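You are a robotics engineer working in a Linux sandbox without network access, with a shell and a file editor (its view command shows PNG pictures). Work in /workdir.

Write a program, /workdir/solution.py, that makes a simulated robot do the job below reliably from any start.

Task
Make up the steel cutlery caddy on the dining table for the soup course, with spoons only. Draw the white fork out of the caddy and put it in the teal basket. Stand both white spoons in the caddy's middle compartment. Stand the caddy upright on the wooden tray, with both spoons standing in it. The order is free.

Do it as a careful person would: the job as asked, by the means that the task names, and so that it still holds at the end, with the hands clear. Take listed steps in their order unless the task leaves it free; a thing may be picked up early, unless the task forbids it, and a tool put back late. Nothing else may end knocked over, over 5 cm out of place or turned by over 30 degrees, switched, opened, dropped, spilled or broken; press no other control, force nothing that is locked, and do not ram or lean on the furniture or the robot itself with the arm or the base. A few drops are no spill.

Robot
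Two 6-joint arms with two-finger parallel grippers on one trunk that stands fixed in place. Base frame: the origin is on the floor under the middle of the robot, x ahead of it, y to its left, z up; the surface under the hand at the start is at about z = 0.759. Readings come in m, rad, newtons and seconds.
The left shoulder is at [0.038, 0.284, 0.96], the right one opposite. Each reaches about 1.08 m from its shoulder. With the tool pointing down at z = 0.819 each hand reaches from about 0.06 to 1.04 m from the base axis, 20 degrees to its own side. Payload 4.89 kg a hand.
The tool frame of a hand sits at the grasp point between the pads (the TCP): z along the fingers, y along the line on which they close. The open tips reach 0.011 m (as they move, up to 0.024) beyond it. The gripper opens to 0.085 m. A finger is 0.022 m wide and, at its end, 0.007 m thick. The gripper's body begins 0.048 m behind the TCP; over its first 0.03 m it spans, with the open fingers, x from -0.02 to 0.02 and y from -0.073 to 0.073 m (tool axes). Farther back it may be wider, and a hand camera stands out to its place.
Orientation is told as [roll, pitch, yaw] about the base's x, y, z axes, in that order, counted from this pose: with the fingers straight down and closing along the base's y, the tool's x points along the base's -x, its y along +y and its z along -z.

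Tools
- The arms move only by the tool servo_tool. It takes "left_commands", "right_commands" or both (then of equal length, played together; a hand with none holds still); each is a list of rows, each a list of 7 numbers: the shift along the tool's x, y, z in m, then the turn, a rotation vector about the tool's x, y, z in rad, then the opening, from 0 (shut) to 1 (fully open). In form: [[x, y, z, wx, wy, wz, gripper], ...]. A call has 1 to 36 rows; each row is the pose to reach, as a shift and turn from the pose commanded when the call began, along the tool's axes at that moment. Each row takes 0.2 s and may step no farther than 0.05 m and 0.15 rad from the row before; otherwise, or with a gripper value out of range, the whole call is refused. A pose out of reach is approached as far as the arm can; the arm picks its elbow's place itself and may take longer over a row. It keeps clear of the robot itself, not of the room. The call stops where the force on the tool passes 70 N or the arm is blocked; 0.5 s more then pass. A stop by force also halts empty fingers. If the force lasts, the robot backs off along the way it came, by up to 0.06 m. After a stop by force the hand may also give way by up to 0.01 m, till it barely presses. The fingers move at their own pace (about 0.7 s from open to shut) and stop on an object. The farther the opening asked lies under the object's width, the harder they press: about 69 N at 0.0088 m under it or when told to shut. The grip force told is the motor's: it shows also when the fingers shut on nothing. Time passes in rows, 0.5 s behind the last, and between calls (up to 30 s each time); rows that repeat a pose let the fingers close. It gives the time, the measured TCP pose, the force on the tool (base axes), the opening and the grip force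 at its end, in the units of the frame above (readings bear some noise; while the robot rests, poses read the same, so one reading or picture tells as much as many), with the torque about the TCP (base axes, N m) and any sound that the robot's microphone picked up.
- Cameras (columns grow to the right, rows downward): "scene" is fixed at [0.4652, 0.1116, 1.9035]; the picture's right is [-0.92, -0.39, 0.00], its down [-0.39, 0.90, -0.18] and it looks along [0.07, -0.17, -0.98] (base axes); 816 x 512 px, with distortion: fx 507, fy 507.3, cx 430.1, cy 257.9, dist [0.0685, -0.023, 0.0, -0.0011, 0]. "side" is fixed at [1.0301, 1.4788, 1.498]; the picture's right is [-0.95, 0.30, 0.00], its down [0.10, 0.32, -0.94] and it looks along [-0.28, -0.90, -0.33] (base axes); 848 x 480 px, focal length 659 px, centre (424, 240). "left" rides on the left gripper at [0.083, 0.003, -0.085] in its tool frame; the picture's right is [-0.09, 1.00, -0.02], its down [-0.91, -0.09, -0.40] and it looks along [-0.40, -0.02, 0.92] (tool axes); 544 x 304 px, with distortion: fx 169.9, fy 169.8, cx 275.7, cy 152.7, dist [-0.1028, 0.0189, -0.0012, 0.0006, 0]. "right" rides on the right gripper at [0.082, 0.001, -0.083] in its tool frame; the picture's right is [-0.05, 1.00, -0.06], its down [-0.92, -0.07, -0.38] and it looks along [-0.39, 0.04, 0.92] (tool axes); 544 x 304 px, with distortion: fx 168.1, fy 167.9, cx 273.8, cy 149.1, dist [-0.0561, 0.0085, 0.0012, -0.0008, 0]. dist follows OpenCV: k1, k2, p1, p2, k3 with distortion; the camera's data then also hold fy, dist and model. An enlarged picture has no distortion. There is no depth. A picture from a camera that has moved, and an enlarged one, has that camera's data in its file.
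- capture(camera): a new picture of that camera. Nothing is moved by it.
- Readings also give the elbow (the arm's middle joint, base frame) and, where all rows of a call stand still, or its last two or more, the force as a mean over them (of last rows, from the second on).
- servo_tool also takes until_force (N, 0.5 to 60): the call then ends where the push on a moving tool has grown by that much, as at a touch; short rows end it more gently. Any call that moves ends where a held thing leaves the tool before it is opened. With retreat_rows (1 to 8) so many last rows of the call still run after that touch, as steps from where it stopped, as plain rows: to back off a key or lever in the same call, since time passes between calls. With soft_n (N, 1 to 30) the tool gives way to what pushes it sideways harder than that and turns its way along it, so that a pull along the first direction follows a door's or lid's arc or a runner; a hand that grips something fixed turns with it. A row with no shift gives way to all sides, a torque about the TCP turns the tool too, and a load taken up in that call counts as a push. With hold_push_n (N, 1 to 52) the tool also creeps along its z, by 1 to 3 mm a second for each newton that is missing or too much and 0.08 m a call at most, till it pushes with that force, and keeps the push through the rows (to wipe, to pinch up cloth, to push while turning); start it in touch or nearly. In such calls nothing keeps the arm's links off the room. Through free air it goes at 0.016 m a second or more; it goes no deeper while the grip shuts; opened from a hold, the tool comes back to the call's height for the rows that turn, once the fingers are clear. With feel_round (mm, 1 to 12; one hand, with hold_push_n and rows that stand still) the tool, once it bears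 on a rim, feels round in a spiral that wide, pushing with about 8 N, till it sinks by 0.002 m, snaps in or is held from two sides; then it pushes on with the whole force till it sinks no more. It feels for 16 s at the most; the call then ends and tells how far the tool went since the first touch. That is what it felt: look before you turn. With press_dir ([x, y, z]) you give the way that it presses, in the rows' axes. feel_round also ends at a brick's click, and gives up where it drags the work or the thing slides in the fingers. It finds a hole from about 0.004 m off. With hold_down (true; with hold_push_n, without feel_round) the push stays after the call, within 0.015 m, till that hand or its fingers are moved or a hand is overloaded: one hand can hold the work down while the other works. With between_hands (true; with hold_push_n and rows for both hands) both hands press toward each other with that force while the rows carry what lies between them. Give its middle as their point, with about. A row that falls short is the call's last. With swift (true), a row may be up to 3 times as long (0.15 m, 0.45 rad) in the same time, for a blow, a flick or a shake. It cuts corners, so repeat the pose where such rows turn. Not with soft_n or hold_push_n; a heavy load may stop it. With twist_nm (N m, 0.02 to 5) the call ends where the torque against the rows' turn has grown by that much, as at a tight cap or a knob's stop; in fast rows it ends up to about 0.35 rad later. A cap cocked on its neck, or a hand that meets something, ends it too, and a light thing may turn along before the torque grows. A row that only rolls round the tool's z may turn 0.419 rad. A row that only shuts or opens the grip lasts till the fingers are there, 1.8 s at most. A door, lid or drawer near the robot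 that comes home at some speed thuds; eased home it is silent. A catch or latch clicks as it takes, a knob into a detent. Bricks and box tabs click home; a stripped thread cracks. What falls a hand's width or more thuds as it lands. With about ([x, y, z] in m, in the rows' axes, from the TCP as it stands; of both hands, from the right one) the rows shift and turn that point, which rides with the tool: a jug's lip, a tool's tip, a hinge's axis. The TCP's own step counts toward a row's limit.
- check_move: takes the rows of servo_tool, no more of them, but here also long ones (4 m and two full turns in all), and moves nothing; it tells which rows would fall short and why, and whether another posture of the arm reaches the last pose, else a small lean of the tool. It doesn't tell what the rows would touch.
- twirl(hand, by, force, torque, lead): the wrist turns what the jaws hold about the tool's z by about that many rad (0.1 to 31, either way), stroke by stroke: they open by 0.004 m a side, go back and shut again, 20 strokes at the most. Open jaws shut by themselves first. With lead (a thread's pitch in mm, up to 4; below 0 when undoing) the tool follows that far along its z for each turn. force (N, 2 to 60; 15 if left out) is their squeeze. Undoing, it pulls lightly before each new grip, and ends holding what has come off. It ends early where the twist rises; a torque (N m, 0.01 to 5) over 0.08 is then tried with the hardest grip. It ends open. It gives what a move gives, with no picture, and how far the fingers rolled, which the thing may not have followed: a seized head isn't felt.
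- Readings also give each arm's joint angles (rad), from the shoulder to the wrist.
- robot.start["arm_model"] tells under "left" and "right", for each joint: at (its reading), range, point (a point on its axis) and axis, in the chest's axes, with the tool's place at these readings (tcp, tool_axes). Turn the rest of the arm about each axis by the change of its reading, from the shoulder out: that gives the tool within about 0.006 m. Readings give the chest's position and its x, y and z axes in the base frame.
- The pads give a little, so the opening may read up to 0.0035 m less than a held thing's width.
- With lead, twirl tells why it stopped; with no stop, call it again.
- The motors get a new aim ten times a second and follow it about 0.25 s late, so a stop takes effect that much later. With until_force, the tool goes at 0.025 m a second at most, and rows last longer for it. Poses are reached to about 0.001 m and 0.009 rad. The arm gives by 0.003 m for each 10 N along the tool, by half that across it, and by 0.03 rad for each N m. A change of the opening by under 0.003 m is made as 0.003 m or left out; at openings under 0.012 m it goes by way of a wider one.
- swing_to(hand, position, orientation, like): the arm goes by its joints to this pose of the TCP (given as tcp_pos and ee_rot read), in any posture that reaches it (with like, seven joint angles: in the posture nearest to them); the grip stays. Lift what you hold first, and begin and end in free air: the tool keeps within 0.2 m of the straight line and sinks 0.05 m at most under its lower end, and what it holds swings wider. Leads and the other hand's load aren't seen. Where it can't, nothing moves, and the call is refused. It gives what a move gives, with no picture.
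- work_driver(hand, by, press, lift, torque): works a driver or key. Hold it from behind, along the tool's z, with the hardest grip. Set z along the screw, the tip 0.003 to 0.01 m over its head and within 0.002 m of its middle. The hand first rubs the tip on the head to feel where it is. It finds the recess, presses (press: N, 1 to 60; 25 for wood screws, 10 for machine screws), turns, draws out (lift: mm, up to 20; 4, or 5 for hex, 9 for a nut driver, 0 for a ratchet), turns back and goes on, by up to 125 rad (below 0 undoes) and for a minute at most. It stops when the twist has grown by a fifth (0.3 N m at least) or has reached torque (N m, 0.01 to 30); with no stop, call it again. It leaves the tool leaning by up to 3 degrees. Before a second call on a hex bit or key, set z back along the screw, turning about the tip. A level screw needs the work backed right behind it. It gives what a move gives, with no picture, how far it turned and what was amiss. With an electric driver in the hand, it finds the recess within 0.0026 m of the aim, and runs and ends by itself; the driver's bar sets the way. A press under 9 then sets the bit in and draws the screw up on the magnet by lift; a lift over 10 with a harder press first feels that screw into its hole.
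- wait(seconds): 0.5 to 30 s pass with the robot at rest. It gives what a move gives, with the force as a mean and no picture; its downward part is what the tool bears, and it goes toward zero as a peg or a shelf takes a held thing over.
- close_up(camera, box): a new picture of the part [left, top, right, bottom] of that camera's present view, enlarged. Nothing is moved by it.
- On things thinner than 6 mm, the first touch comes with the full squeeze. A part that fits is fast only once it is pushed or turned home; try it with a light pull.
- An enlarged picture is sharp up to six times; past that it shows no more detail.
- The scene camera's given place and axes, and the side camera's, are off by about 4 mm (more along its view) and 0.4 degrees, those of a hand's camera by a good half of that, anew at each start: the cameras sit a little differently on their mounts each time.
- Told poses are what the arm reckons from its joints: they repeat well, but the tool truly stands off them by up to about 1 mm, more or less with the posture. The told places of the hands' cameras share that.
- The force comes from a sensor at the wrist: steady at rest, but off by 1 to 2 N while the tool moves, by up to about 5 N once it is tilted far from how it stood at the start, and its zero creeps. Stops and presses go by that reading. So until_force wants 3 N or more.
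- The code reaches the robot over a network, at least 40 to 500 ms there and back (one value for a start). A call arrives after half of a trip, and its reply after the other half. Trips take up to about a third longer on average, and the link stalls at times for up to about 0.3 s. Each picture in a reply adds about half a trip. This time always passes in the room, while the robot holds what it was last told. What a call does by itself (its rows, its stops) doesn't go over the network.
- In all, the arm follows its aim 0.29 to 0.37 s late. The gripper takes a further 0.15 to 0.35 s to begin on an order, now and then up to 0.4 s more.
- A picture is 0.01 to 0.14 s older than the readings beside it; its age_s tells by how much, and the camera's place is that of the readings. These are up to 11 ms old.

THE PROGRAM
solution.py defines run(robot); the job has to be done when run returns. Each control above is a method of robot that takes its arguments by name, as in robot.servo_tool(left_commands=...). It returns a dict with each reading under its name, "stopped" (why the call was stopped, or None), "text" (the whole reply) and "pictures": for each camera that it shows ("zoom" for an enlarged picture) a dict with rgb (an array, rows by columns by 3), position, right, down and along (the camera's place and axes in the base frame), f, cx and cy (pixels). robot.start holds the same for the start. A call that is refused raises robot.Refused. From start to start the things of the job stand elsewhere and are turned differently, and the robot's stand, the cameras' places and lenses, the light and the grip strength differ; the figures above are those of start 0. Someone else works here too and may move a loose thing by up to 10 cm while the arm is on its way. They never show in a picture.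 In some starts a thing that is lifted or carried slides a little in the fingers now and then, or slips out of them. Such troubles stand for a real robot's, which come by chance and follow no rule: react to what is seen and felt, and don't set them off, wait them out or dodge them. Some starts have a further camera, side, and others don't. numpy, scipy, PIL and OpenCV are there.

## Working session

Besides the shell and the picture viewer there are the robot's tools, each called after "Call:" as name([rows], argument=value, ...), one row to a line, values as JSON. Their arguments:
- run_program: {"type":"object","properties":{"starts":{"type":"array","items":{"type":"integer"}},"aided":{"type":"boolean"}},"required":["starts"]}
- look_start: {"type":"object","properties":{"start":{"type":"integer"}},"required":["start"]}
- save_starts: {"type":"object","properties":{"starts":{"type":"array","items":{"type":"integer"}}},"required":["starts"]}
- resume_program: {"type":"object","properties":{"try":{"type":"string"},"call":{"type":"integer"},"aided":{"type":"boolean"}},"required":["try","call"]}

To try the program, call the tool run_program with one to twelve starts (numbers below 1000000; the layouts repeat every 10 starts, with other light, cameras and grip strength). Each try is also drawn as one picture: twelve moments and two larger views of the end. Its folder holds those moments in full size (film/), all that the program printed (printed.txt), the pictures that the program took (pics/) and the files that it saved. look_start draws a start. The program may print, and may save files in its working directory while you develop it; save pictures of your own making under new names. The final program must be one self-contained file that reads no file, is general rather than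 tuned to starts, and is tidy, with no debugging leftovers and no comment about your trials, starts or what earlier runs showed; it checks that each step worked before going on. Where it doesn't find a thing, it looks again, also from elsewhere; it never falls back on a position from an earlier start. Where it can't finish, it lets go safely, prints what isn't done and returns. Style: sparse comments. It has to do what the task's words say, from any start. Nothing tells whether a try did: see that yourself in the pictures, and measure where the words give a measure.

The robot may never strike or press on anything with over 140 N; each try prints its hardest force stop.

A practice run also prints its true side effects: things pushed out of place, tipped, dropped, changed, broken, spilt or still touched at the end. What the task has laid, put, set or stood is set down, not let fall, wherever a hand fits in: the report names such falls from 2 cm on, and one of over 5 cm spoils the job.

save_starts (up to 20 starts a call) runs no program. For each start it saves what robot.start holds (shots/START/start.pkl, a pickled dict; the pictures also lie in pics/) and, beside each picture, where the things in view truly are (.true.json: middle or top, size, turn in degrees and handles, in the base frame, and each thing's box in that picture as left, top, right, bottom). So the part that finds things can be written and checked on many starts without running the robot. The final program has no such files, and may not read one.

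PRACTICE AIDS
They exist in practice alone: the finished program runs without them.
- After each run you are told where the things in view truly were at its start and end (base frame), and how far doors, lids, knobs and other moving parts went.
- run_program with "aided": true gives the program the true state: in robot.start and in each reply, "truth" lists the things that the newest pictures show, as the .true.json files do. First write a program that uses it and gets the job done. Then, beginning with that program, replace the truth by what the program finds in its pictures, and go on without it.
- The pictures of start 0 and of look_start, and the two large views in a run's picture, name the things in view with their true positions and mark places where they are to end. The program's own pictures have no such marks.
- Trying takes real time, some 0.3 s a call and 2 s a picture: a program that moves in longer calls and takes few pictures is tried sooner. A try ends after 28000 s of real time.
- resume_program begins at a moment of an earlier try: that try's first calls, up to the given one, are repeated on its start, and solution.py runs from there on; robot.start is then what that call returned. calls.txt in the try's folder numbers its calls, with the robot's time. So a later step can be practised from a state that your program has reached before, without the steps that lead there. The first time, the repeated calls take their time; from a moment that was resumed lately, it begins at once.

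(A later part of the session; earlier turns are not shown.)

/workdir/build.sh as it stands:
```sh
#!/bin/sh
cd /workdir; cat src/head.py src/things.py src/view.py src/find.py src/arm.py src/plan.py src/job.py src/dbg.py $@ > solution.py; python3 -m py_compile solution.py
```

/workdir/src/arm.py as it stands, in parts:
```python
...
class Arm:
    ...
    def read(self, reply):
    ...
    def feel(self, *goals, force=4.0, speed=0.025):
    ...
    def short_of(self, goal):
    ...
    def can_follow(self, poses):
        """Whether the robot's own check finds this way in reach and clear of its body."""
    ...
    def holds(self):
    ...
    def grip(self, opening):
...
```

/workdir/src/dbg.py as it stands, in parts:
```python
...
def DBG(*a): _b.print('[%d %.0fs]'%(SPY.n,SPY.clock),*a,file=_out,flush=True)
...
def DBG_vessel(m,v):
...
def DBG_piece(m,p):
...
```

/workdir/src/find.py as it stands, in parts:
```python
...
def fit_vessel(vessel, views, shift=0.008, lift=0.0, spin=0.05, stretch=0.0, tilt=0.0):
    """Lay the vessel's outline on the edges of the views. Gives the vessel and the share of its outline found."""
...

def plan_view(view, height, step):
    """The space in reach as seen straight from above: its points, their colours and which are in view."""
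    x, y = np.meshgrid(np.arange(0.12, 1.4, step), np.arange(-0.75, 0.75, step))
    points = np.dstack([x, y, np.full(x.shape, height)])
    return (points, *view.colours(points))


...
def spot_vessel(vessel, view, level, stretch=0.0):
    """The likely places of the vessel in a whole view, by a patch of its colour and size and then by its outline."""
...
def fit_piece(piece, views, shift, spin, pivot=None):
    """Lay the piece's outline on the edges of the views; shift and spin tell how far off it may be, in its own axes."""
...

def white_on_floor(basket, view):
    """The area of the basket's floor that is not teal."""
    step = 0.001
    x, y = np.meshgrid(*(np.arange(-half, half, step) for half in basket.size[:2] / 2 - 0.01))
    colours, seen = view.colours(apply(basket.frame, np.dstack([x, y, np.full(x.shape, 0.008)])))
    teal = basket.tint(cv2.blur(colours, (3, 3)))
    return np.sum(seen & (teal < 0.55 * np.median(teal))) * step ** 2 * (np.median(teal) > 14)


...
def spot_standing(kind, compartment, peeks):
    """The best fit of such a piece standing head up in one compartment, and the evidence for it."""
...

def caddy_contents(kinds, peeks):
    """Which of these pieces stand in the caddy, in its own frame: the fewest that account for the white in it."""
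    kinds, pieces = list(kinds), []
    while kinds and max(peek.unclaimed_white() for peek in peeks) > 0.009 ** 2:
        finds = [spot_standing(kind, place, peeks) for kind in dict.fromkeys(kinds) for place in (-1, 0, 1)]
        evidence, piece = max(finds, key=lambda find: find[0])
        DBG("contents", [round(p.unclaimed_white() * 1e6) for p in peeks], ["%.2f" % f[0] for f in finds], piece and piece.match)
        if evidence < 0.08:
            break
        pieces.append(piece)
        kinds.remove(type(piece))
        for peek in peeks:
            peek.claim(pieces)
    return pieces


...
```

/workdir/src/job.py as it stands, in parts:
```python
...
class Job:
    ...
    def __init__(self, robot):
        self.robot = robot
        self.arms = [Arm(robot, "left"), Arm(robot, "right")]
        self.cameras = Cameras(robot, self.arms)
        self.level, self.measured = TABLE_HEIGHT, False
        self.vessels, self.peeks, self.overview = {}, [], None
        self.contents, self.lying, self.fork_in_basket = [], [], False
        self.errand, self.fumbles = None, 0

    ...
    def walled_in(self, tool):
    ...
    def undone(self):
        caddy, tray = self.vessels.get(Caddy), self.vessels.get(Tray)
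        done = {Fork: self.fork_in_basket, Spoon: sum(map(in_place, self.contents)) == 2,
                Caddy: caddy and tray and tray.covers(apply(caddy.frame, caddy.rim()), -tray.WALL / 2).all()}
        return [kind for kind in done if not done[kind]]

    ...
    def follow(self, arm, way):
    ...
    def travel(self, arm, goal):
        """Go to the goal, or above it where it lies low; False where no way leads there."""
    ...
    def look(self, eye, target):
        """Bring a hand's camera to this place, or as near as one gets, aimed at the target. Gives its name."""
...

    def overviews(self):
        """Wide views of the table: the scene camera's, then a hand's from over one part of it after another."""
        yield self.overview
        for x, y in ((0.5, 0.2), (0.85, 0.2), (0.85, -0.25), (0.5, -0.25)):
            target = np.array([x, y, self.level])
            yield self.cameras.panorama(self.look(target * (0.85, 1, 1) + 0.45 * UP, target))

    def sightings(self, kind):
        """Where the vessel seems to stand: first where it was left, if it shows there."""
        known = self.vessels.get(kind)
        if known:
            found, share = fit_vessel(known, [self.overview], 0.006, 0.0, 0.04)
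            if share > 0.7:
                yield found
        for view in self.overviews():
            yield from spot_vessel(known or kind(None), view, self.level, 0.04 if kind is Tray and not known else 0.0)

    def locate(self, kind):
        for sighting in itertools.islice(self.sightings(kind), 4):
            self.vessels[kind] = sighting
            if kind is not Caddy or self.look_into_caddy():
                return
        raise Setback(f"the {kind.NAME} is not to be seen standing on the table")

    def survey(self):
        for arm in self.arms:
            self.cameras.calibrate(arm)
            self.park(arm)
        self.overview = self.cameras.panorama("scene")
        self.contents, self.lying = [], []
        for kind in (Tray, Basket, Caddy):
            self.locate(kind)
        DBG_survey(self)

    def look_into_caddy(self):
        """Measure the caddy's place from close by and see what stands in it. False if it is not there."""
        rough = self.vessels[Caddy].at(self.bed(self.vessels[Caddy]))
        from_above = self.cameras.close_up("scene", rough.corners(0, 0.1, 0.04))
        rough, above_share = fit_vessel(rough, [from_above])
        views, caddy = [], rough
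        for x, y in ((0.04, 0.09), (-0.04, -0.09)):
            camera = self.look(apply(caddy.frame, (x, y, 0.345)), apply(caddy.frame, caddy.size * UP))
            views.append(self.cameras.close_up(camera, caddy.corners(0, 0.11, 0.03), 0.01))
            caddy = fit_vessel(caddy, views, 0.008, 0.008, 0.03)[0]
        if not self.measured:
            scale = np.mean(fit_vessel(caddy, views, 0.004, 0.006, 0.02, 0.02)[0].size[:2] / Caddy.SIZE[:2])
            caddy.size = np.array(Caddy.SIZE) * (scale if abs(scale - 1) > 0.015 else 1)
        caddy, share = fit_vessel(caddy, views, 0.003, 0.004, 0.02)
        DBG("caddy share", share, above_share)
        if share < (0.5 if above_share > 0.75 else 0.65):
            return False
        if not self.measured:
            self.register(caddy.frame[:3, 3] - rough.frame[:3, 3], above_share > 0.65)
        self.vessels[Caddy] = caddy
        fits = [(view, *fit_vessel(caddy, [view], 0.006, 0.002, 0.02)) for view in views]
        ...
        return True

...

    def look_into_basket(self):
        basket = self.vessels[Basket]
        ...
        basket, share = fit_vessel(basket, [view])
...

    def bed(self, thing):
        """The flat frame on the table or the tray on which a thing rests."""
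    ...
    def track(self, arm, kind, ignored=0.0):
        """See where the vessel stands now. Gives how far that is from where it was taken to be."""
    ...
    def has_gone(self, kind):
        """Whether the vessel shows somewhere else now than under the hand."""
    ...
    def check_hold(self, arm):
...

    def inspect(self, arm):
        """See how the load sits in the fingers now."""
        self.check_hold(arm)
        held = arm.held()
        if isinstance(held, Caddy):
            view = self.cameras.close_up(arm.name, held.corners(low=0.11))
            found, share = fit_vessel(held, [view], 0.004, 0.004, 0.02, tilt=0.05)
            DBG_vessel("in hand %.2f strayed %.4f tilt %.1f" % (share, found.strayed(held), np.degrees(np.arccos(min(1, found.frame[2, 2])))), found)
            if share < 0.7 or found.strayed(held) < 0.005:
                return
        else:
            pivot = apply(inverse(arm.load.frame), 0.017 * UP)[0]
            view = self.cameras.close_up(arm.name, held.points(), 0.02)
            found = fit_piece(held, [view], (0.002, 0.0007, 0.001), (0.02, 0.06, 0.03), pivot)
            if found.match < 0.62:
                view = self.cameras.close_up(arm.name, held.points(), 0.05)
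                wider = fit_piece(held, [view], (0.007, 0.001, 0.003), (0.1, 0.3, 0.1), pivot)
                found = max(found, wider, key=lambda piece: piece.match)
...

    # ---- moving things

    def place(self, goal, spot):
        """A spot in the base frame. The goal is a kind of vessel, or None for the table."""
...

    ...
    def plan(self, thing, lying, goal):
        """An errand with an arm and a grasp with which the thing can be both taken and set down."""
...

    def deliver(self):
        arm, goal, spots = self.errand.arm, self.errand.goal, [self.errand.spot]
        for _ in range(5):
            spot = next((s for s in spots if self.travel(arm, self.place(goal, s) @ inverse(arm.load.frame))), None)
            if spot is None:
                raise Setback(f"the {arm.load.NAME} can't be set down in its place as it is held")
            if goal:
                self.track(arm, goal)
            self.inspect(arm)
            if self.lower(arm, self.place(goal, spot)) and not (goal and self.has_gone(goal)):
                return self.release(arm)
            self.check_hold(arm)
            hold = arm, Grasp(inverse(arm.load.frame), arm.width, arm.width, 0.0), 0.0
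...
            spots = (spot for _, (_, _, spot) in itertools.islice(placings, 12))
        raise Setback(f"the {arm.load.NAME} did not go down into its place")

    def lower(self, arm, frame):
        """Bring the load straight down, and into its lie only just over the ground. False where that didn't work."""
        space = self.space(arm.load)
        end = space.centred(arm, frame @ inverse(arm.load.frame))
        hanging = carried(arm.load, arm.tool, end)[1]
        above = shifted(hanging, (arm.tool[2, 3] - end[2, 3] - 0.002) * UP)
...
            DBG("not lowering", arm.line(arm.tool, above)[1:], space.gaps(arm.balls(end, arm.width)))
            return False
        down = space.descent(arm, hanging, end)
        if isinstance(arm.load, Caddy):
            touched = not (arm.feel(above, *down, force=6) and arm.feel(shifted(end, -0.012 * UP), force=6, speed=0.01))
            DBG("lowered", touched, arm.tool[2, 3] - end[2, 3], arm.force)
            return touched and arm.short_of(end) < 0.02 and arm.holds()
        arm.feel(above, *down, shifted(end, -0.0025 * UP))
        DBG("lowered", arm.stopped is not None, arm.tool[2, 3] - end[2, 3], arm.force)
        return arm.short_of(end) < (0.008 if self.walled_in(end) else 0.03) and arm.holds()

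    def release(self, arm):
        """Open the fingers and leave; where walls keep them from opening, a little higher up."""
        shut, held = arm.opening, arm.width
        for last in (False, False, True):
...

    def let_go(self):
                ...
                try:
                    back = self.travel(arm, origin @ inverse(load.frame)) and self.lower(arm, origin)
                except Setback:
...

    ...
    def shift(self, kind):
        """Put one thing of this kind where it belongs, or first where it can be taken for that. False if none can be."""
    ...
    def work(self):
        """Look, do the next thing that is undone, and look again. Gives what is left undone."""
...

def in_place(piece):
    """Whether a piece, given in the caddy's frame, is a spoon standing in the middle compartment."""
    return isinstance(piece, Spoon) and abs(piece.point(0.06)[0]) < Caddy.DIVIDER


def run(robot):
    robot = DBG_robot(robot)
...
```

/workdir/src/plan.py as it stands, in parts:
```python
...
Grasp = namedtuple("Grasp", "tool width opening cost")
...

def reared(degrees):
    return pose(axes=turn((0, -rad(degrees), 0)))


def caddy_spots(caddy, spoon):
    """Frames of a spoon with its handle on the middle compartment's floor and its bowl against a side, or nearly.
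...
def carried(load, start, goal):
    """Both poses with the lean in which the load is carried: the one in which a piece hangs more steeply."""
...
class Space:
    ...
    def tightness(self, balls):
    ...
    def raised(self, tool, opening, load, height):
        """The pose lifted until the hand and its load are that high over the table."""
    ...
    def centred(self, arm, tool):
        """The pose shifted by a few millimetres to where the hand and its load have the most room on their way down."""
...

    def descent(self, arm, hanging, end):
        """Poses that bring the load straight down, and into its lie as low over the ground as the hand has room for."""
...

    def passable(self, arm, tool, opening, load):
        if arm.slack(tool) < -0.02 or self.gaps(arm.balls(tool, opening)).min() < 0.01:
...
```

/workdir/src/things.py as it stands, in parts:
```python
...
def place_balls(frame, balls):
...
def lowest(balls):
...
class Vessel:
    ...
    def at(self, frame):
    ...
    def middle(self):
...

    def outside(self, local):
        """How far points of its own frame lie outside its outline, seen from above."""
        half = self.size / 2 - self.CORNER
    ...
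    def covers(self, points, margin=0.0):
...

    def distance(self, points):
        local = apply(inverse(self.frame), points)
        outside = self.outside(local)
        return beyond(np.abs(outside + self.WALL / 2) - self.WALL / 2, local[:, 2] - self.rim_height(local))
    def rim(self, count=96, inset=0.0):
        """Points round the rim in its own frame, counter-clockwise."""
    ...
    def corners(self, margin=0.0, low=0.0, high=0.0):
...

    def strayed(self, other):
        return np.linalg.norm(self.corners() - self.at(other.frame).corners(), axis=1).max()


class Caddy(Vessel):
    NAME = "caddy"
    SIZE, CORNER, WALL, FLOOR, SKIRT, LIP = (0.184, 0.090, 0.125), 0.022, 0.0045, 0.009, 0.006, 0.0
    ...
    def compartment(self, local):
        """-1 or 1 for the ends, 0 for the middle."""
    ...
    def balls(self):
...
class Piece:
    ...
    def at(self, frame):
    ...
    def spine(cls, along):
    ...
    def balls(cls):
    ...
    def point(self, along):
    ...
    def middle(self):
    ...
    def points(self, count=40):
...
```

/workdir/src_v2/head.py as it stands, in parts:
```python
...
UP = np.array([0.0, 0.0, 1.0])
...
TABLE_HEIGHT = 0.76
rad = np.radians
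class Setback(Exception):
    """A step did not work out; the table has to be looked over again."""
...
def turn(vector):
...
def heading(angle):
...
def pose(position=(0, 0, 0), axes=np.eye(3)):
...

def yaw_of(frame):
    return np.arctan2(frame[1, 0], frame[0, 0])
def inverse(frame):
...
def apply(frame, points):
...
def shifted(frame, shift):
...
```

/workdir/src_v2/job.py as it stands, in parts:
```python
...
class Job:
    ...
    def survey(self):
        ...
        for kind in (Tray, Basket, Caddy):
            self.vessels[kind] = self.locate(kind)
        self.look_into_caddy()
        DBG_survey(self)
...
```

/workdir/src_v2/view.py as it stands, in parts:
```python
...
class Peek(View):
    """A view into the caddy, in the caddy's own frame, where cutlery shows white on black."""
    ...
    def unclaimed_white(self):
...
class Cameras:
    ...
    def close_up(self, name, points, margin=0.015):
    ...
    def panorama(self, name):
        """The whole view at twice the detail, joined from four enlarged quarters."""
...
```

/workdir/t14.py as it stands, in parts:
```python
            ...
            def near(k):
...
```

```bash
cd /workdir && python3 - <<'EOF'
p='src/plan.py'; s=open(p).read()
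a=s.index('    def descent(self'); b=s.index('    def passable(')
s=s[:a]+'''    def descents(self, arm, hanging, end):
        """Ways straight down that turn the load into its lie; the lower over the ground, the better."""
        line, ground = arm.line(hanging, end)[0], lowest(place_balls(end @ arm.load.frame, arm.load.balls())) - self.level
        for over in (0.015, 0.03, 0.06, 0.135):
            down = [self.raised(line(t), arm.width, arm.load, ground + over - 0.009 * t) for t in np.linspace(0, 1, 9)]
            gaps = [self.gaps(arm.balls(tool, arm.width)).min() for tool in down]
            if min(gaps) > min(gaps[-1] - 0.001, 0.002):
                yield down

'''+s[b:]
open(p,'w').write(s)

p='src/find.py'; s=open(p).read()
s=s.replace('''        finds = [spot_standing(kind, place, peeks) for kind in dict.fromkeys(kinds) for place in (-1, 0, 1)]
        evidence, piece = max(finds, key=lambda find: find[0])
        DBG("contents", [round(p.unclaimed_white() * 1e6) for p in peeks], ["%.2f" % f[0] for f in finds], piece and piece.match)
        if evidence < 0.08:
            break
''','''        finds = [spot_standing(kind, place, peeks) for kind in dict.fromkeys(kinds) for place in (-1, 0, 1)]
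        DBG("contents", [round(p.unclaimed_white() * 1e6) for p in peeks], ["%.2f" % f[0] for f in finds])
        finds = [(evidence + 0.06 * in_place(piece), piece) for evidence, piece in finds if evidence > 0.08]
        if not finds:
            break
        piece = max(finds, key=lambda find: find[0])[1]
''')
s=s.replace('''def caddy_contents(''','''def in_place(piece):
    """Whether a piece, given in the caddy's frame, is a spoon standing in the middle compartment."""
    return isinstance(piece, Spoon) and abs(piece.point(0.06)[0]) < Caddy.DIVIDER


def caddy_contents(''')
s=s.replace('''def white_on_floor(''','''def fit_held(piece, view, pads):
    """The best fit of a held piece that may have swung round the pads."""
    pivot = apply(inverse(piece.frame), pads)[0]
    hinge = pose(piece.spine(pivot))
    swung = [piece.at(piece.frame @ hinge @ reared(angle) @ inverse(hinge)) for angle in (0, -15, 15, 30)]
    fits = [fit_piece(guess, [view], (0.001, 0.0006, 0.0005), (0.02, 0.07, 0.03), pivot) for guess in swung]
    return max(fits, key=lambda fit: fit.match - 1.6 * fit.strayed(piece))


def white_on_floor(''')
open(p,'w').write(s)

p='src/plan.py'; s=open(p).read()
r='''def reared(degrees):
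    return pose(axes=turn((0, -rad(degrees), 0)))


'''
s=s.replace(r,''); open(p,'w').write(s)
p='src/head.py'; s=open(p).read()
s=s.replace('def yaw_of(',r+'def yaw_of('); open(p,'w').write(s)

p='src/things.py'; s=open(p).read()
s=s.replace('''    def distance(self, points):
        local = apply(inverse(self.frame), points)
        along = np.clip''','''    def strayed(self, other):
        return np.linalg.norm(self.points() - other.points(), axis=1).max()

    def distance(self, points):
        local = apply(inverse(self.frame), points)
        along = np.clip''')
open(p,'w').write(s)

p='src/job.py'; s=open(p).read()
a=s.index('def in_place('); b=s.index('def run(robot)'); s=s[:a]+s[b:]
a=s.index('    def inspect(self'); b=s.index('    # ---- moving things')
s=s[:a]+'''    def inspect(self, arm):
        """See whether the load has shifted in the fingers."""
        self.check_hold(arm)
        held = arm.held()
        if isinstance(held, Caddy):
            view = self.cameras.close_up(arm.name, held.corners(low=0.11))
            found, share = fit_vessel(held, [view], 0.004, 0.004, 0.02, tilt=0.05)
            DBG_vessel("in hand %.2f strayed %.4f tilt %.1f" % (share, found.strayed(held), np.degrees(np.arccos(min(1, found.frame[2, 2])))), found)
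            moved = share > 0.7 and found.strayed(held) > 0.005
        else:
            found = fit_held(held, self.cameras.close_up(arm.name, held.points(), 0.025), apply(arm.tool, 0.017 * UP))
            DBG_piece("in hand %.0f" % (1000 * found.strayed(held)), found)
            moved = found.match > 0.48 and found.strayed(held) > 0.011
        if moved:
            arm.load = found.at(inverse(arm.tool) @ found.frame)

'''+s[b:]
a=s.index('    def deliver(self'); b=s.index('    def release(self')
s=s[:a]+'''    def deliver(self):
        arm, goal, spots = self.errand.arm, self.errand.goal, [self.errand.spot]
        for leeway in (0.008, 0.012, 0.016, 0.02):
            spot = next((s for s in spots if self.travel(arm, self.place(goal, s) @ inverse(arm.load.frame))), None)
            if spot is None:
                raise Setback(f"the {arm.load.NAME} can't be set down in its place as it is held")
            if goal:
                self.track(arm, goal)
            self.inspect(arm)
            if self.lower(arm, self.place(goal, spot), leeway) and not (goal and self.has_gone(goal)):
                return self.release(arm)
            self.check_hold(arm)
            hold = arm, Grasp(inverse(arm.load.frame), arm.width, arm.width, 0.0), 0.0
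            placings = self.placings(arm.held(), goal, self.errand.spots, [hold])
            spots = (spot for _, (_, _, spot) in itertools.islice(placings, 12))
        raise Setback(f"the {arm.load.NAME} did not go down into its place")

    def lower(self, arm, frame, leeway):
        """Bring the load down to this frame, or to a touch within the leeway of it. False where that didn't work."""
        space = self.space(arm.load)
        end = space.centred(arm, frame @ inverse(arm.load.frame))
        hanging = carried(arm.load, arm.tool, end)[1]
        above = shifted(hanging, (arm.tool[2, 3] - end[2, 3] - 0.002) * UP)
        if not arm.near(above, 0.025, 0.15) or np.isinf(space.tightness(arm.balls(end, arm.width))):
            DBG("not lowering", arm.line(arm.tool, above)[1:], space.gaps(arm.balls(end, arm.width)))
            return False
        down = next((way for way in space.descents(arm, hanging, end) if arm.can_follow([above, *way, end])), None)
        if down is None:
            return False
        if isinstance(arm.load, Caddy):
            touched = not (arm.feel(above, *down, force=6) and arm.feel(shifted(end, -0.012 * UP), force=6, speed=0.01))
            DBG("lowered", touched, arm.tool[2, 3] - end[2, 3], arm.force)
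            return touched and arm.short_of(end) < leeway + 0.008 and arm.holds()
        arm.feel(above, *down, shifted(end, -0.0025 * UP))
        DBG("lowered", arm.stopped is not None, arm.tool[2, 3] - end[2, 3], arm.force)
        return arm.short_of(end) < leeway + 0.02 * (not self.walled_in(end)) and arm.holds()

'''+s[b:]
s=s.replace("and self.lower(arm, origin)","and self.lower(arm, origin, 0.02)")
a=s.index('    def overviews(self'); b=s.index('    def survey(self')
s=s[:a]+'''    def overviews(self):
        """Wide views of the table: the scene camera's, then a hand's from over one part of it after another."""
        yield self.overview
        for x, y in ((0.5, 0.2), (0.85, 0.2), (0.85, -0.25), (0.5, -0.25)):
            target = np.array([x, y, self.level])
            yield self.cameras.panorama(self.look(target * (0.85, 1, 1) + 0.45 * UP, target))

    def sightings(self, kind, known):
        """Where the vessel seems to stand: first where it was left, if it shows there."""
        if known:
            found, share = fit_vessel(known, [self.overview], 0.006, 0.0, 0.04)
            DBG_vessel("known %.2f" % share, found)
            if share > (0.45 if kind is Caddy else 0.7):
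                yield found
        for view in self.overviews():
            yield from spot_vessel(known or kind(None), view, self.level, 0.04 if kind is Tray and not known else 0.0)

    def locate(self, kind):
        for sighting in itertools.islice(self.sightings(kind, self.vessels.get(kind)), 4):
            found = self.look_into_caddy(sighting) if kind is Caddy else sighting
            if found:
                return found
        raise Setback(f"the {kind.NAME} is not to be seen standing on the table")

'''+s[b:]
s=s.replace("            self.locate(kind)\n","            self.vessels[kind] = self.locate(kind)\n")
a=s.index('    def look_into_caddy(self'); b=s.index('    def look_into_basket(self')
s=s[:a]+'''    def look_into_caddy(self, sighting):
        """Measure the caddy from close by and note what stands in it. Gives the caddy, or None if it is not there."""
        from_above = self.cameras.close_up("scene", sighting.corners(0, 0.1, 0.04))
        rough, above_share = fit_vessel(sighting.at(self.bed(sighting)), [from_above])
        views, caddy = [], rough
        for x, y in ((0.04, 0.09), (-0.04, -0.09)):
            camera = self.look(apply(caddy.frame, (x, y, 0.345)), apply(caddy.frame, caddy.size * UP))
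            views.append(self.cameras.close_up(camera, caddy.corners(0, 0.11, 0.03), 0.01))
            caddy = fit_vessel(caddy, views, 0.008, 0.008, 0.03)[0]
        first = Caddy not in self.vessels
        if first:
            scale = np.mean(fit_vessel(caddy, views, 0.004, 0.006, 0.02, 0.02)[0].size[:2] / Caddy.SIZE[:2])
            caddy.size = np.array(Caddy.SIZE) * (scale if abs(scale - 1) > 0.015 else 1)
        caddy, share = fit_vessel(caddy, views, 0.003, 0.004, 0.02)
        DBG("caddy share", share, above_share)
        if share < 0.75 and not first:
            askew = fit_askew(rough, [*views, from_above])
            DBG_vessel("askew %.2f %.0f" % (askew[1], np.degrees(np.arccos(askew[0].frame[2, 2]))), askew[0])
            if not askew[0].upright() and askew[1] > share + 0.1:
                caddy, share = askew
        if share < (0.5 if above_share > 0.75 else 0.62):
            return None
        if first:
            self.register(caddy.middle() - rough.middle(), above_share > 0.65)
        fits = [(view, *fit_vessel(caddy, [view], 0.006, 0.002, 0.02)) for view in views]
        fits.append((from_above, rough, above_share * caddy.upright()))
        self.peeks = [Peek(view, fit) for view, fit, share in fits if share > 0.5]
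        self.contents = caddy_contents([Spoon, Spoon] + [Fork] * (not self.fork_in_basket), self.peeks)
        return caddy

    def register(self, shift, by_scene_camera):
        """Correct the table's height and the scene camera's place by where the hand has seen the caddy."""
        self.level += shift[2]
        for vessel in self.vessels.values():
            vessel.frame = shifted(vessel.frame, shift)
        if by_scene_camera and np.linalg.norm(shift) < 0.035:
            self.cameras.errors["scene"] = shift
            self.overview = self.overview.moved(pose(shift))

'''+s[b:]
s=s.replace("        self.level, self.measured = TABLE_HEIGHT, False\n","        self.level = TABLE_HEIGHT\n")
s=s.replace("Caddy: caddy and tray and tray.covers(apply(caddy.frame, caddy.rim()), -tray.WALL / 2).all()}","Caddy: caddy.upright() and tray.covers(apply(caddy.frame, caddy.rim()), -tray.WALL / 2).all()}").replace("self.vessels.get(Caddy), self.vessels.get(Tray)","self.vessels[Caddy], self.vessels[Tray]")
open(p,'w').write(s)

p='src/things.py'; s=open(p).read()
s=s.replace('''    def outside(self, local):
        """How far''','''    def upright(self):
        return self.frame[2, 2] > np.cos(rad(6))

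    def outside(self, local):
        """How far''')
open(p,'w').write(s)
p='src/find.py'; s=open(p).read()
s=s.replace('''def plan_view(''','''def fit_askew(vessel, views):
    """The best fit of a vessel that rests with one side on something."""
    top, fits = pose(vessel.size * UP), []
    for direction in rad(np.arange(0, 360, 60)):
        guess = vessel.at(vessel.frame @ top @ pose(0.015 * UP, turn(0.25 * heading(direction))) @ inverse(top))
        guess = fit_vessel(guess, views, 0.012, 0.012, 0.08, tilt=0.12)[0]
        fits.append(fit_vessel(guess, views, 0.003, 0.003, 0.02, tilt=0.04))
    return max(fits, key=lambda fit: fit[1])


def plan_view(''')
open(p,'w').write(s)
EOF
./build.sh; ./show.sh 017_start111 "survey|calibrate|gone|track|guesses" 250 | awk -F'[][ ]' '$2>=175 && $2<=190' | head -5; cat src/e7.py
```

```text
[175 336s] caddy share 0.1816 0.3542
[190 347s] PRINT Looking again: no hand gets there to have a look.

def true_caddy():
    t=_true('cutlery caddy')[0]; F=_tpose(t); F[2,3]=(t['foot_top_z'][0]+t['centre'][2]-0.0625)/2; return Caddy(F)
def run(robot):
    robot = DBG_robot(robot)
    job=Job(robot); C=true_caddy(); job.level=C.frame[2,3]; job.vessels={Caddy:C}
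    arm=job.arms[0]; job.make_room(arm)
    for d in (0.022,0.017,0.012):
        C=true_caddy(); arm.opening=0.006
        x=-(0.0875-d-0.003)
        at=lambda depth:C.frame@pose((x,0,0.125-depth+tip_reach(0.006)),tool_axes(rad(-90)))
        job.travel(arm,at(-0.02)); arm.move(at(-0.01),speed=0.05)
        for depth in (0.008,0.016,0.024,0.03,0.036,0.042,0.048):
            ok=arm.feel(at(depth),speed=0.01)
            DBG('d',d,'depth',depth,'reached %.4f'%(depth-arm.short_of(at(depth))),ok,arm.width,arm.force,'caddy',(inverse(C.frame)@true_caddy().frame)[:3,3]*1000)
            if not ok: break
        job.rise(arm)
```

```bash
cd /workdir && cat > src/e8.py <<'EOF'

def DBG_config():
    rng=np.random.default_rng(int(abs(SPY.start['pictures']['scene']['position'][0])*1e6)+int(SPY.start['pictures']['scene']['rgb'].sum()%1000))
    drops=Counter(); follow=Job.follow
    def f(self,arm,way):
        k=type(arm.load)
        if arm.load is None or drops[k]>=1 or self.errand.goal is None: return follow(self,arm,way)
        drops[k]+=1
        fine=[arm.line(a,b)[0](t) for a,b in zip(way,way[1:]) for t in (0,.25,.5,.75)]+way[-1:]
        if k is Caddy:
            tray=self.vessels[Tray]; d=rng.uniform(-0.05,0.05)
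            i=int(np.argmin([abs(tray.outside(apply(inverse(tray.frame),(t@arm.load.frame)[:3,3]))-d) for t in fine]))
            DBG('DROP caddy at %.3f yaw %.0f'%(d,np.degrees(yaw_of(inverse(tray.frame)@fine[i]@arm.load.frame))))
        else:
            d=rng.uniform(0.03,0.16); i=int(np.argmin([abs(np.linalg.norm((t-way[-1])[:2,3])-d) for t in fine])); DBG('DROP',k.NAME,'%.3f'%d)
        follow(self,arm,fine[:i+2:2]+[fine[i]])
        arm.grip(arm.width+0.005); arm.load=None
        raise Setback('dropped on purpose')
    Job.follow=f
EOF
python3 - <<'EOF'
p='/workdir/src/job.py'; s=open(p).read()
s=s.replace('''            yield from spot_vessel(known or kind(None), view, self.level, 0.04 if kind is Tray and not known else 0.0)
''','''            finds = spot_vessel(known or kind(None), view, self.level, 0.04 if kind is Tray and not known else 0.0)
            yield from (found for found in finds if found.middle()[0] < 1.2)
''')
open(p,'w').write(s)
EOF
./build.sh src/e8.py
```

```text
(no output)
```

Call:
run_program(starts=[120,121,122,123,124,125,126,127,128,129], aided=true)

```text
start 120: the program ran to its end; ended at 577 s after 322 calls; force stops 0; side effects: caddy tipped; fork caddy was dropped, not set down; plastic fork was let fall 18 cm into its place; picture: runs/018_start120/film.png
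truly, at the start (base frame, m): plastic fork middle [0.586, -0.031, 0.847], turned -11.0 degrees; slotted basket middle [0.442, -0.295, 0.817], turned 130.0 degrees; plastic spoon middle [0.293, -0.051, 0.765], turned -99.0 degrees; middle caddy compartment top [0.596, 0.03, 0.769], turned -116.0 degrees; plastic spoon middle [0.419, 0.171, 0.765], turned -139.0 degrees; cutlery caddy middle [0.596, 0.03, 0.822], turned -116.0 degrees; tray top [0.861, 0.034, 0.768], turned 89.0 degrees
truly, at the end (base frame, m): plastic fork middle [0.436, -0.304, 0.769], turned 139.0 degrees; slotted basket middle [0.442, -0.295, 0.817], turned 130.0 degrees; plastic spoon middle [0.884, 0.035, 0.777], turned 14.0 degrees; middle caddy compartment top [0.787, 0.035, 0.813], turned -93.0 degrees; plastic spoon middle [0.877, 0.016, 0.775], turned -28.0 degrees; cutlery caddy middle [0.84, 0.032, 0.813], turned -93.0 degrees; tray top [0.861, 0.034, 0.768], turned 89.0 degrees
[33] Looking again: dropped on purpose.
[72] Looking again: dropped on purpose.
[181] Looking again: dropped on purpose.
[228] Looking again: the caddy is not to be seen standing on the table.
[267] Looking again: the caddy is not to be seen standing on the table.
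[320] Looking again: the caddy is not to be seen standing on the table.
[322] Not done: the caddy does not stand on the tray.

start 121: the program ran to its end; ended at 922 s after 502 calls; force stops 0; side effects: none; picture: runs/018_start121/film.png
truly, at the start (base frame, m): plastic fork middle [0.849, -0.08, 0.848], turned -43.0 degrees; slotted basket middle [0.925, -0.308, 0.817], turned -144.0 degrees; plastic spoon middle [0.522, -0.045, 0.765], turned 142.0 degrees; middle caddy compartment top [0.874, -0.023, 0.769], turned -134.0 degrees; plastic spoon middle [0.701, 0.097, 0.765], turned 136.0 degrees; cutlery caddy middle [0.874, -0.023, 0.822], turned -134.0 degrees; tray top [1.022, 0.229, 0.769], turned -51.0 degrees
truly, at the end (base frame, m): plastic fork middle [0.948, -0.293, 0.767], turned -110.0 degrees; slotted basket middle [0.925, -0.306, 0.817], turned -144.0 degrees; plastic spoon middle [0.986, 0.289, 0.843], turned -14.0 degrees; middle caddy compartment top [0.982, 0.284, 0.779], turned -141.0 degrees; plastic spoon middle [0.827, -0.022, 0.764], turned -164.0 degrees; cutlery caddy middle [0.982, 0.284, 0.832], turned -141.0 degrees; tray top [1.026, 0.231, 0.769], turned -51.0 degrees
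[33] Looking again: dropped on purpose.
[114] Looking again: dropped on purpose.
[210] Looking again: the fingers did not close on the spoon as they should.
[299] Looking again: dropped on purpose.
[415] Looking again: the fingers did not close on the spoon as they should.
[448] Looking again: the fingers did not close on the spoon as they should.
[484] Looking again: the fingers did not close on the spoon as they should.
[502] Not done: the two spoons do not stand in the middle compartment.

start 122: the program ran to its end; ended at 550 s after 272 calls; force stops 0; side effects: plastic fork was let fall 3 cm into its place; picture: runs/018_start122/film.png
truly, at the start (base frame, m): plastic fork middle [0.81, -0.191, 0.851], turned 70.0 degrees; slotted basket middle [0.331, -0.214, 0.82], turned 85.0 degrees; plastic spoon middle [0.551, -0.154, 0.768], turned 89.0 degrees; middle caddy compartment top [0.748, -0.19, 0.772], turned -21.0 degrees; plastic spoon middle [0.495, 0.062, 0.768], turned -133.0 degrees; cutlery caddy middle [0.748, -0.19, 0.825], turned -21.0 degrees; tray top [1.022, -0.073, 0.771], turned -90.0 degrees
truly, at the end (base frame, m): plastic fork middle [0.332, -0.202, 0.77], turned -95.0 degrees; slotted basket middle [0.331, -0.214, 0.82], turned 85.0 degrees; plastic spoon middle [0.982, -0.121, 0.848], turned -96.0 degrees; middle caddy compartment top [0.989, -0.123, 0.78], turned -143.0 degrees; plastic spoon middle [0.992, -0.122, 0.846], turned 91.0 degrees; cutlery caddy middle [0.989, -0.123, 0.833], turned -143.0 degrees; tray top [1.022, -0.073, 0.771], turned -90.0 degrees
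[32] Looking again: dropped on purpose.
[115] Looking again: dropped on purpose.
[256] Looking again: dropped on purpose.
[272] Done.

start 123: the program ran to its end; ended at 552 s after 339 calls; force stops 0; side effects: caddy tipped; spoon on the floor; fork caddy was dropped, not set down; plastic fork was let fall 16 cm into its place; picture: runs/018_start123/film.png
truly, at the start (base frame, m): plastic fork middle [0.675, 0.169, 0.843], turned -98.0 degrees; slotted basket middle [0.488, -0.309, 0.813], turned 147.0 degrees; plastic spoon middle [0.564, -0.161, 0.761], turned 169.0 degrees; middle caddy compartment top [0.736, 0.176, 0.765], turned 170.0 degrees; plastic spoon middle [0.423, 0.044, 0.761], turned -115.0 degrees; cutlery caddy middle [0.736, 0.176, 0.818], turned 170.0 degrees; tray top [0.97, -0.19, 0.764], turned 171.0 degrees
truly, at the end (base frame, m): plastic fork middle [0.508, -0.296, 0.763], turned -27.0 degrees; slotted basket middle [0.488, -0.311, 0.813], turned 148.0 degrees; plastic spoon middle [0.985, 0.378, 0.0], turned -91.0 degrees; middle caddy compartment top [0.917, 0.053, 0.801], turned 167.0 degrees; plastic spoon middle [0.939, 0.151, 0.763], turned 90.0 degrees; cutlery caddy middle [0.929, 0.104, 0.801], turned 167.0 degrees; tray top [0.97, -0.19, 0.764], turned 171.0 degrees
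[32] Looking again: dropped on purpose.
[71] Looking again: the spoon has slipped out of the fingers.
[185] Looking again: dropped on purpose.
[243] Looking again: the caddy is not to be seen standing on the table.
[289] Looking again: the caddy is not to be seen standing on the table.
[337] Looking again: the caddy is not to be seen standing on the table.
[339] Not done: the caddy does not stand on the tray.

start 124: the program ran to its end; ended at 796 s after 532 calls; force stops 0; side effects: caddy tipped; fork caddy was dropped, not set down; plastic fork was let fall 16 cm into its place; picture: runs/018_start124/film.png
truly, at the start (base frame, m): plastic fork middle [0.709, -0.155, 0.851], turned 18.0 degrees; slotted basket middle [0.528, -0.293, 0.82], turned 104.0 degrees; plastic spoon middle [0.473, 0.044, 0.769], turned -81.0 degrees; middle caddy compartment top [0.671, -0.106, 0.772], turned -72.0 degrees; plastic spoon middle [0.333, 0.13, 0.769], turned 60.0 degrees; cutlery caddy middle [0.671, -0.106, 0.825], turned -72.0 degrees; tray top [0.939, -0.056, 0.772], turned -73.0 degrees
truly, at the end (base frame, m): plastic fork middle [0.523, -0.274, 0.771], turned 132.0 degrees; slotted basket middle [0.528, -0.293, 0.82], turned 104.0 degrees; plastic spoon middle [0.957, -0.051, 0.78], turned -12.0 degrees; middle caddy compartment top [0.864, -0.065, 0.817], turned -72.0 degrees; plastic spoon middle [0.953, -0.033, 0.781], turned 15.0 degrees; cutlery caddy middle [0.914, -0.049, 0.817], turned -72.0 degrees; tray top [0.939, -0.056, 0.772], turned -73.0 degrees
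[31] Looking again: dropped on purpose.
[66] Looking again: dropped on purpose.
[91] Looking again: the fingers did not close on the spoon as they should.
[117] Looking again: the fingers did not close on the spoon as they should.
[143] Looking again: the fingers did not close on the spoon as they should.
[169] Looking again: the fingers did not close on the spoon as they should.
[195] Looking again: the fingers did not close on the spoon as they should.
[297] Looking again: dropped on purpose.
[361] Looking again: the caddy is not to be seen standing on the table.
[441] Looking again: the caddy is not to be seen standing on the table.
[530] Looking again: the caddy is not to be seen standing on the table.
[532] Not done: the caddy does not stand on the tray.

start 125: the program ran to its end; ended at 542 s after 325 calls; force stops 0; side effects: plastic fork was let fall 2 cm into its place; picture: runs/018_start125/film.png
truly, at the start (base frame, m): plastic fork middle [0.635, -0.277, 0.844], turned -53.0 degrees; slotted basket middle [0.559, -0.426, 0.813], turned 15.0 degrees; plastic spoon middle [0.658, 0.089, 0.761], turned -48.0 degrees; middle caddy compartment top [0.669, -0.225, 0.765], turned -143.0 degrees; plastic spoon middle [0.382, 0.142, 0.761], turned 69.0 degrees; cutlery caddy middle [0.669, -0.225, 0.818], turned -143.0 degrees; tray top [1.02, -0.283, 0.764], turned 84.0 degrees
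truly, at the end (base frame, m): plastic fork middle [0.551, -0.429, 0.763], turned 15.0 degrees; slotted basket middle [0.559, -0.426, 0.813], turned 15.0 degrees; plastic spoon middle [0.958, -0.295, 0.839], turned -16.0 degrees; middle caddy compartment top [0.952, -0.31, 0.773], turned -98.0 degrees; plastic spoon middle [0.957, -0.312, 0.84], turned -45.0 degrees; cutlery caddy middle [0.952, -0.31, 0.826], turned -98.0 degrees; tray top [1.004, -0.279, 0.764], turned 83.0 degrees
[31] Looking again: dropped on purpose.
[114] Looking again: dropped on purpose.
[218] Looking again: dropped on purpose.
solution.py:1802: RuntimeWarning: invalid value encountered in arccos
  ln=lambda T:np.degrees(np.arccos(-T[2,2]))
[268] Looking again: the caddy did not go down into its place.
[325] Done.

start 126: the program ran to its end; ended at 696 s after 362 calls; force stops 0; side effects: fork caddy was dropped, not set down; spoon was dropped, not set down; plastic fork was let fall 21 cm into its place; cutlery caddy was let fall 3 cm into its place; picture: runs/018_start126/film.png
truly, at the start (base frame, m): plastic fork middle [0.733, -0.066, 0.855], turned 118.0 degrees; slotted basket middle [0.427, -0.164, 0.825], turned 80.0 degrees; plastic spoon middle [0.756, 0.093, 0.773], turned -149.0 degrees; middle caddy compartment top [0.692, -0.103, 0.777], turned 22.0 degrees; plastic spoon middle [0.495, 0.227, 0.773], turned 65.0 degrees; cutlery caddy middle [0.692, -0.103, 0.83], turned 22.0 degrees; tray top [1.029, 0.056, 0.777], turned -87.0 degrees
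truly, at the end (base frame, m): plastic fork middle [0.444, -0.158, 0.776], turned 87.0 degrees; slotted basket middle [0.427, -0.164, 0.825], turned 80.0 degrees; plastic spoon middle [0.872, -0.085, 0.804], turned 154.0 degrees; middle caddy compartment top [0.936, 0.062, 0.811], turned 13.0 degrees; plastic spoon middle [0.968, 0.045, 0.876], turned 4.0 degrees; cutlery caddy middle [0.95, 0.063, 0.862], turned 13.0 degrees; tray top [1.029, 0.056, 0.777], turned -87.0 degrees
[32] Looking again: dropped on purpose.
[70] Looking again: dropped on purpose.
[185] No spoon is found that a hand can take now.
[212] Looking again: dropped on purpose.
[228] No caddy is found that a hand can take now.
[330] No spoon is found that a hand can take now.
[345] No caddy is found that a hand can take now.
[362] Not done: the two spoons do not stand in the middle compartment; the caddy does not stand on the tray.

start 127: the program ran to its end; ended at 537 s after 278 calls; force stops 0; side effects: fork caddy was dropped, not set down; plastic fork was let fall 21 cm into its place; picture: runs/018_start127/film.png
truly, at the start (base frame, m): plastic fork middle [0.676, 0.077, 0.853], turned 85.0 degrees; slotted basket middle [0.468, -0.148, 0.822], turned 40.0 degrees; plastic spoon middle [0.567, 0.251, 0.77], turned -92.0 degrees; middle caddy compartment top [0.616, 0.062, 0.774], turned -5.0 degrees; plastic spoon middle [0.332, 0.205, 0.77], turned -86.0 degrees; cutlery caddy middle [0.616, 0.062, 0.827], turned -5.0 degrees; tray top [0.898, 0.152, 0.774], turned 100.0 degrees
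truly, at the end (base frame, m): plastic fork middle [0.492, -0.011, 0.768], turned -164.0 degrees; slotted basket middle [0.468, -0.148, 0.822], turned 40.0 degrees; plastic spoon middle [0.835, 0.118, 0.847], turned -15.0 degrees; middle caddy compartment top [0.834, 0.124, 0.783], turned -68.0 degrees; plastic spoon middle [0.835, 0.127, 0.849], turned 161.0 degrees; cutlery caddy middle [0.834, 0.124, 0.836], turned -68.0 degrees; tray top [0.899, 0.152, 0.774], turned 100.0 degrees
[33] Looking again: dropped on purpose.
[67] Looking again: dropped on purpose.
[97] Looking again: the spoon has slipped out of the fingers.
[127] Looking again: the fingers did not close on the spoon as they should.
[164] Looking again: the spoon has slipped out of the fingers.
[196] Looking again: the spoon has slipped out of the fingers.
[262] Looking again: dropped on purpose.
[278] Done.

start 128: the program ran to its end; ended at 577 s after 308 calls; force stops 0; side effects: none; picture: runs/018_start128/film.png
truly, at the start (base frame, m): plastic fork middle [0.559, -0.409, 0.855], turned -81.0 degrees; slotted basket middle [0.346, -0.232, 0.824], turned -132.0 degrees; plastic spoon middle [0.542, 0.011, 0.772], turned 14.0 degrees; middle caddy compartment top [0.613, -0.38, 0.776], turned -172.0 degrees; plastic spoon middle [0.339, -0.021, 0.772], turned -112.0 degrees; cutlery caddy middle [0.613, -0.38, 0.829], turned -172.0 degrees; tray top [0.907, -0.264, 0.775], turned 87.0 degrees
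truly, at the end (base frame, m): plastic fork middle [0.319, -0.243, 0.774], turned 10.0 degrees; slotted basket middle [0.334, -0.225, 0.824], turned -135.0 degrees; plastic spoon middle [0.893, -0.268, 0.856], turned -117.0 degrees; middle caddy compartment top [0.906, -0.262, 0.785], turned -93.0 degrees; plastic spoon middle [0.926, -0.271, 0.857], turned -83.0 degrees; cutlery caddy middle [0.906, -0.262, 0.838], turned -93.0 degrees; tray top [0.907, -0.264, 0.775], turned 87.0 degrees
[33] Looking again: dropped on purpose.
[109] Looking again: dropped on purpose.
[259] Looking again: dropped on purpose.
[308] Done.

start 129: the program ran to its end; ended at 422 s after 216 calls; force stops 0; side effects: fork caddy was dropped, not set down; plastic fork was let fall 21 cm into its place; picture: runs/018_start129/film.png
truly, at the start (base frame, m): plastic fork middle [0.823, -0.189, 0.839], turned -47.0 degrees; slotted basket middle [0.637, -0.21, 0.808], turned -51.0 degrees; plastic spoon middle [0.407, 0.061, 0.756], turned -125.0 degrees; middle caddy compartment top [0.852, -0.134, 0.76], turned -138.0 degrees; plastic spoon middle [0.488, -0.047, 0.756], turned -34.0 degrees; cutlery caddy middle [0.852, -0.134, 0.813], turned -138.0 degrees; tray top [0.81, 0.302, 0.76], turned 8.0 degrees
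truly, at the end (base frame, m): plastic fork middle [0.812, -0.269, 0.757], turned -51.0 degrees; slotted basket middle [0.637, -0.21, 0.808], turned -51.0 degrees; plastic spoon middle [0.802, 0.222, 0.834], turned -70.0 degrees; middle caddy compartment top [0.801, 0.223, 0.769], turned 166.0 degrees; plastic spoon middle [0.809, 0.224, 0.838], turned -82.0 degrees; cutlery caddy middle [0.801, 0.223, 0.822], turned 166.0 degrees; tray top [0.81, 0.302, 0.76], turned 8.0 degrees
[32] Looking again: dropped on purpose.
[66] Looking again: dropped on purpose.
[92] Looking again: the spoon has been moved.
[200] Looking again: dropped on purpose.
[216] Done.
```

```bash
cd /workdir && ls && wc -l src/*.py && cat build.sh && cat show.sh
```

```text
__pycache__
build.sh
ih.py
mont.py
pf.py
pics
pv.py
rep.py
runs
shots
show.sh
solution.py
sp.py
src
src_v0
src_v1
src_v2
start0
t1.py
t10.py
t11.py
t12.py
t13.py
t14.py
t15.py
t16.py
t2.py
t3.py
t4.py
t4all.sh
t5.py
t6.py
t7.py
t8.py
t9.py
truth.py
util.py
v
w.py
   149 src/arm.py
    54 src/dbg.py
    28 src/e1.py
    60 src/e2.py
    66 src/e3.py
    38 src/e4.py
    23 src/e5.py
    57 src/e6.py
    17 src/e7.py
    19 src/e8.py
   248 src/find.py
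    87 src/head.py
   530 src/job.py
   228 src/plan.py
   304 src/things.py
   209 src/view.py
  2117 total
#!/bin/sh
cd /workdir; cat src/head.py src/things.py src/view.py src/find.py src/arm.py src/plan.py src/job.py src/dbg.py $@ > solution.py; python3 -m py_compile solution.py
#!/bin/sh
grep -v -E "${2:-survey tray|survey basket|survey caddy|track |caddy share|calibrate}" runs/$1/out.txt | sed -E 's/ +/ /g; s/(\.[0-9]{4})[0-9]+/\1/g; s/np.float64//g; s/\. /\ /g; s/\.\]/]/g' | cut -c1-${3:-200}
```

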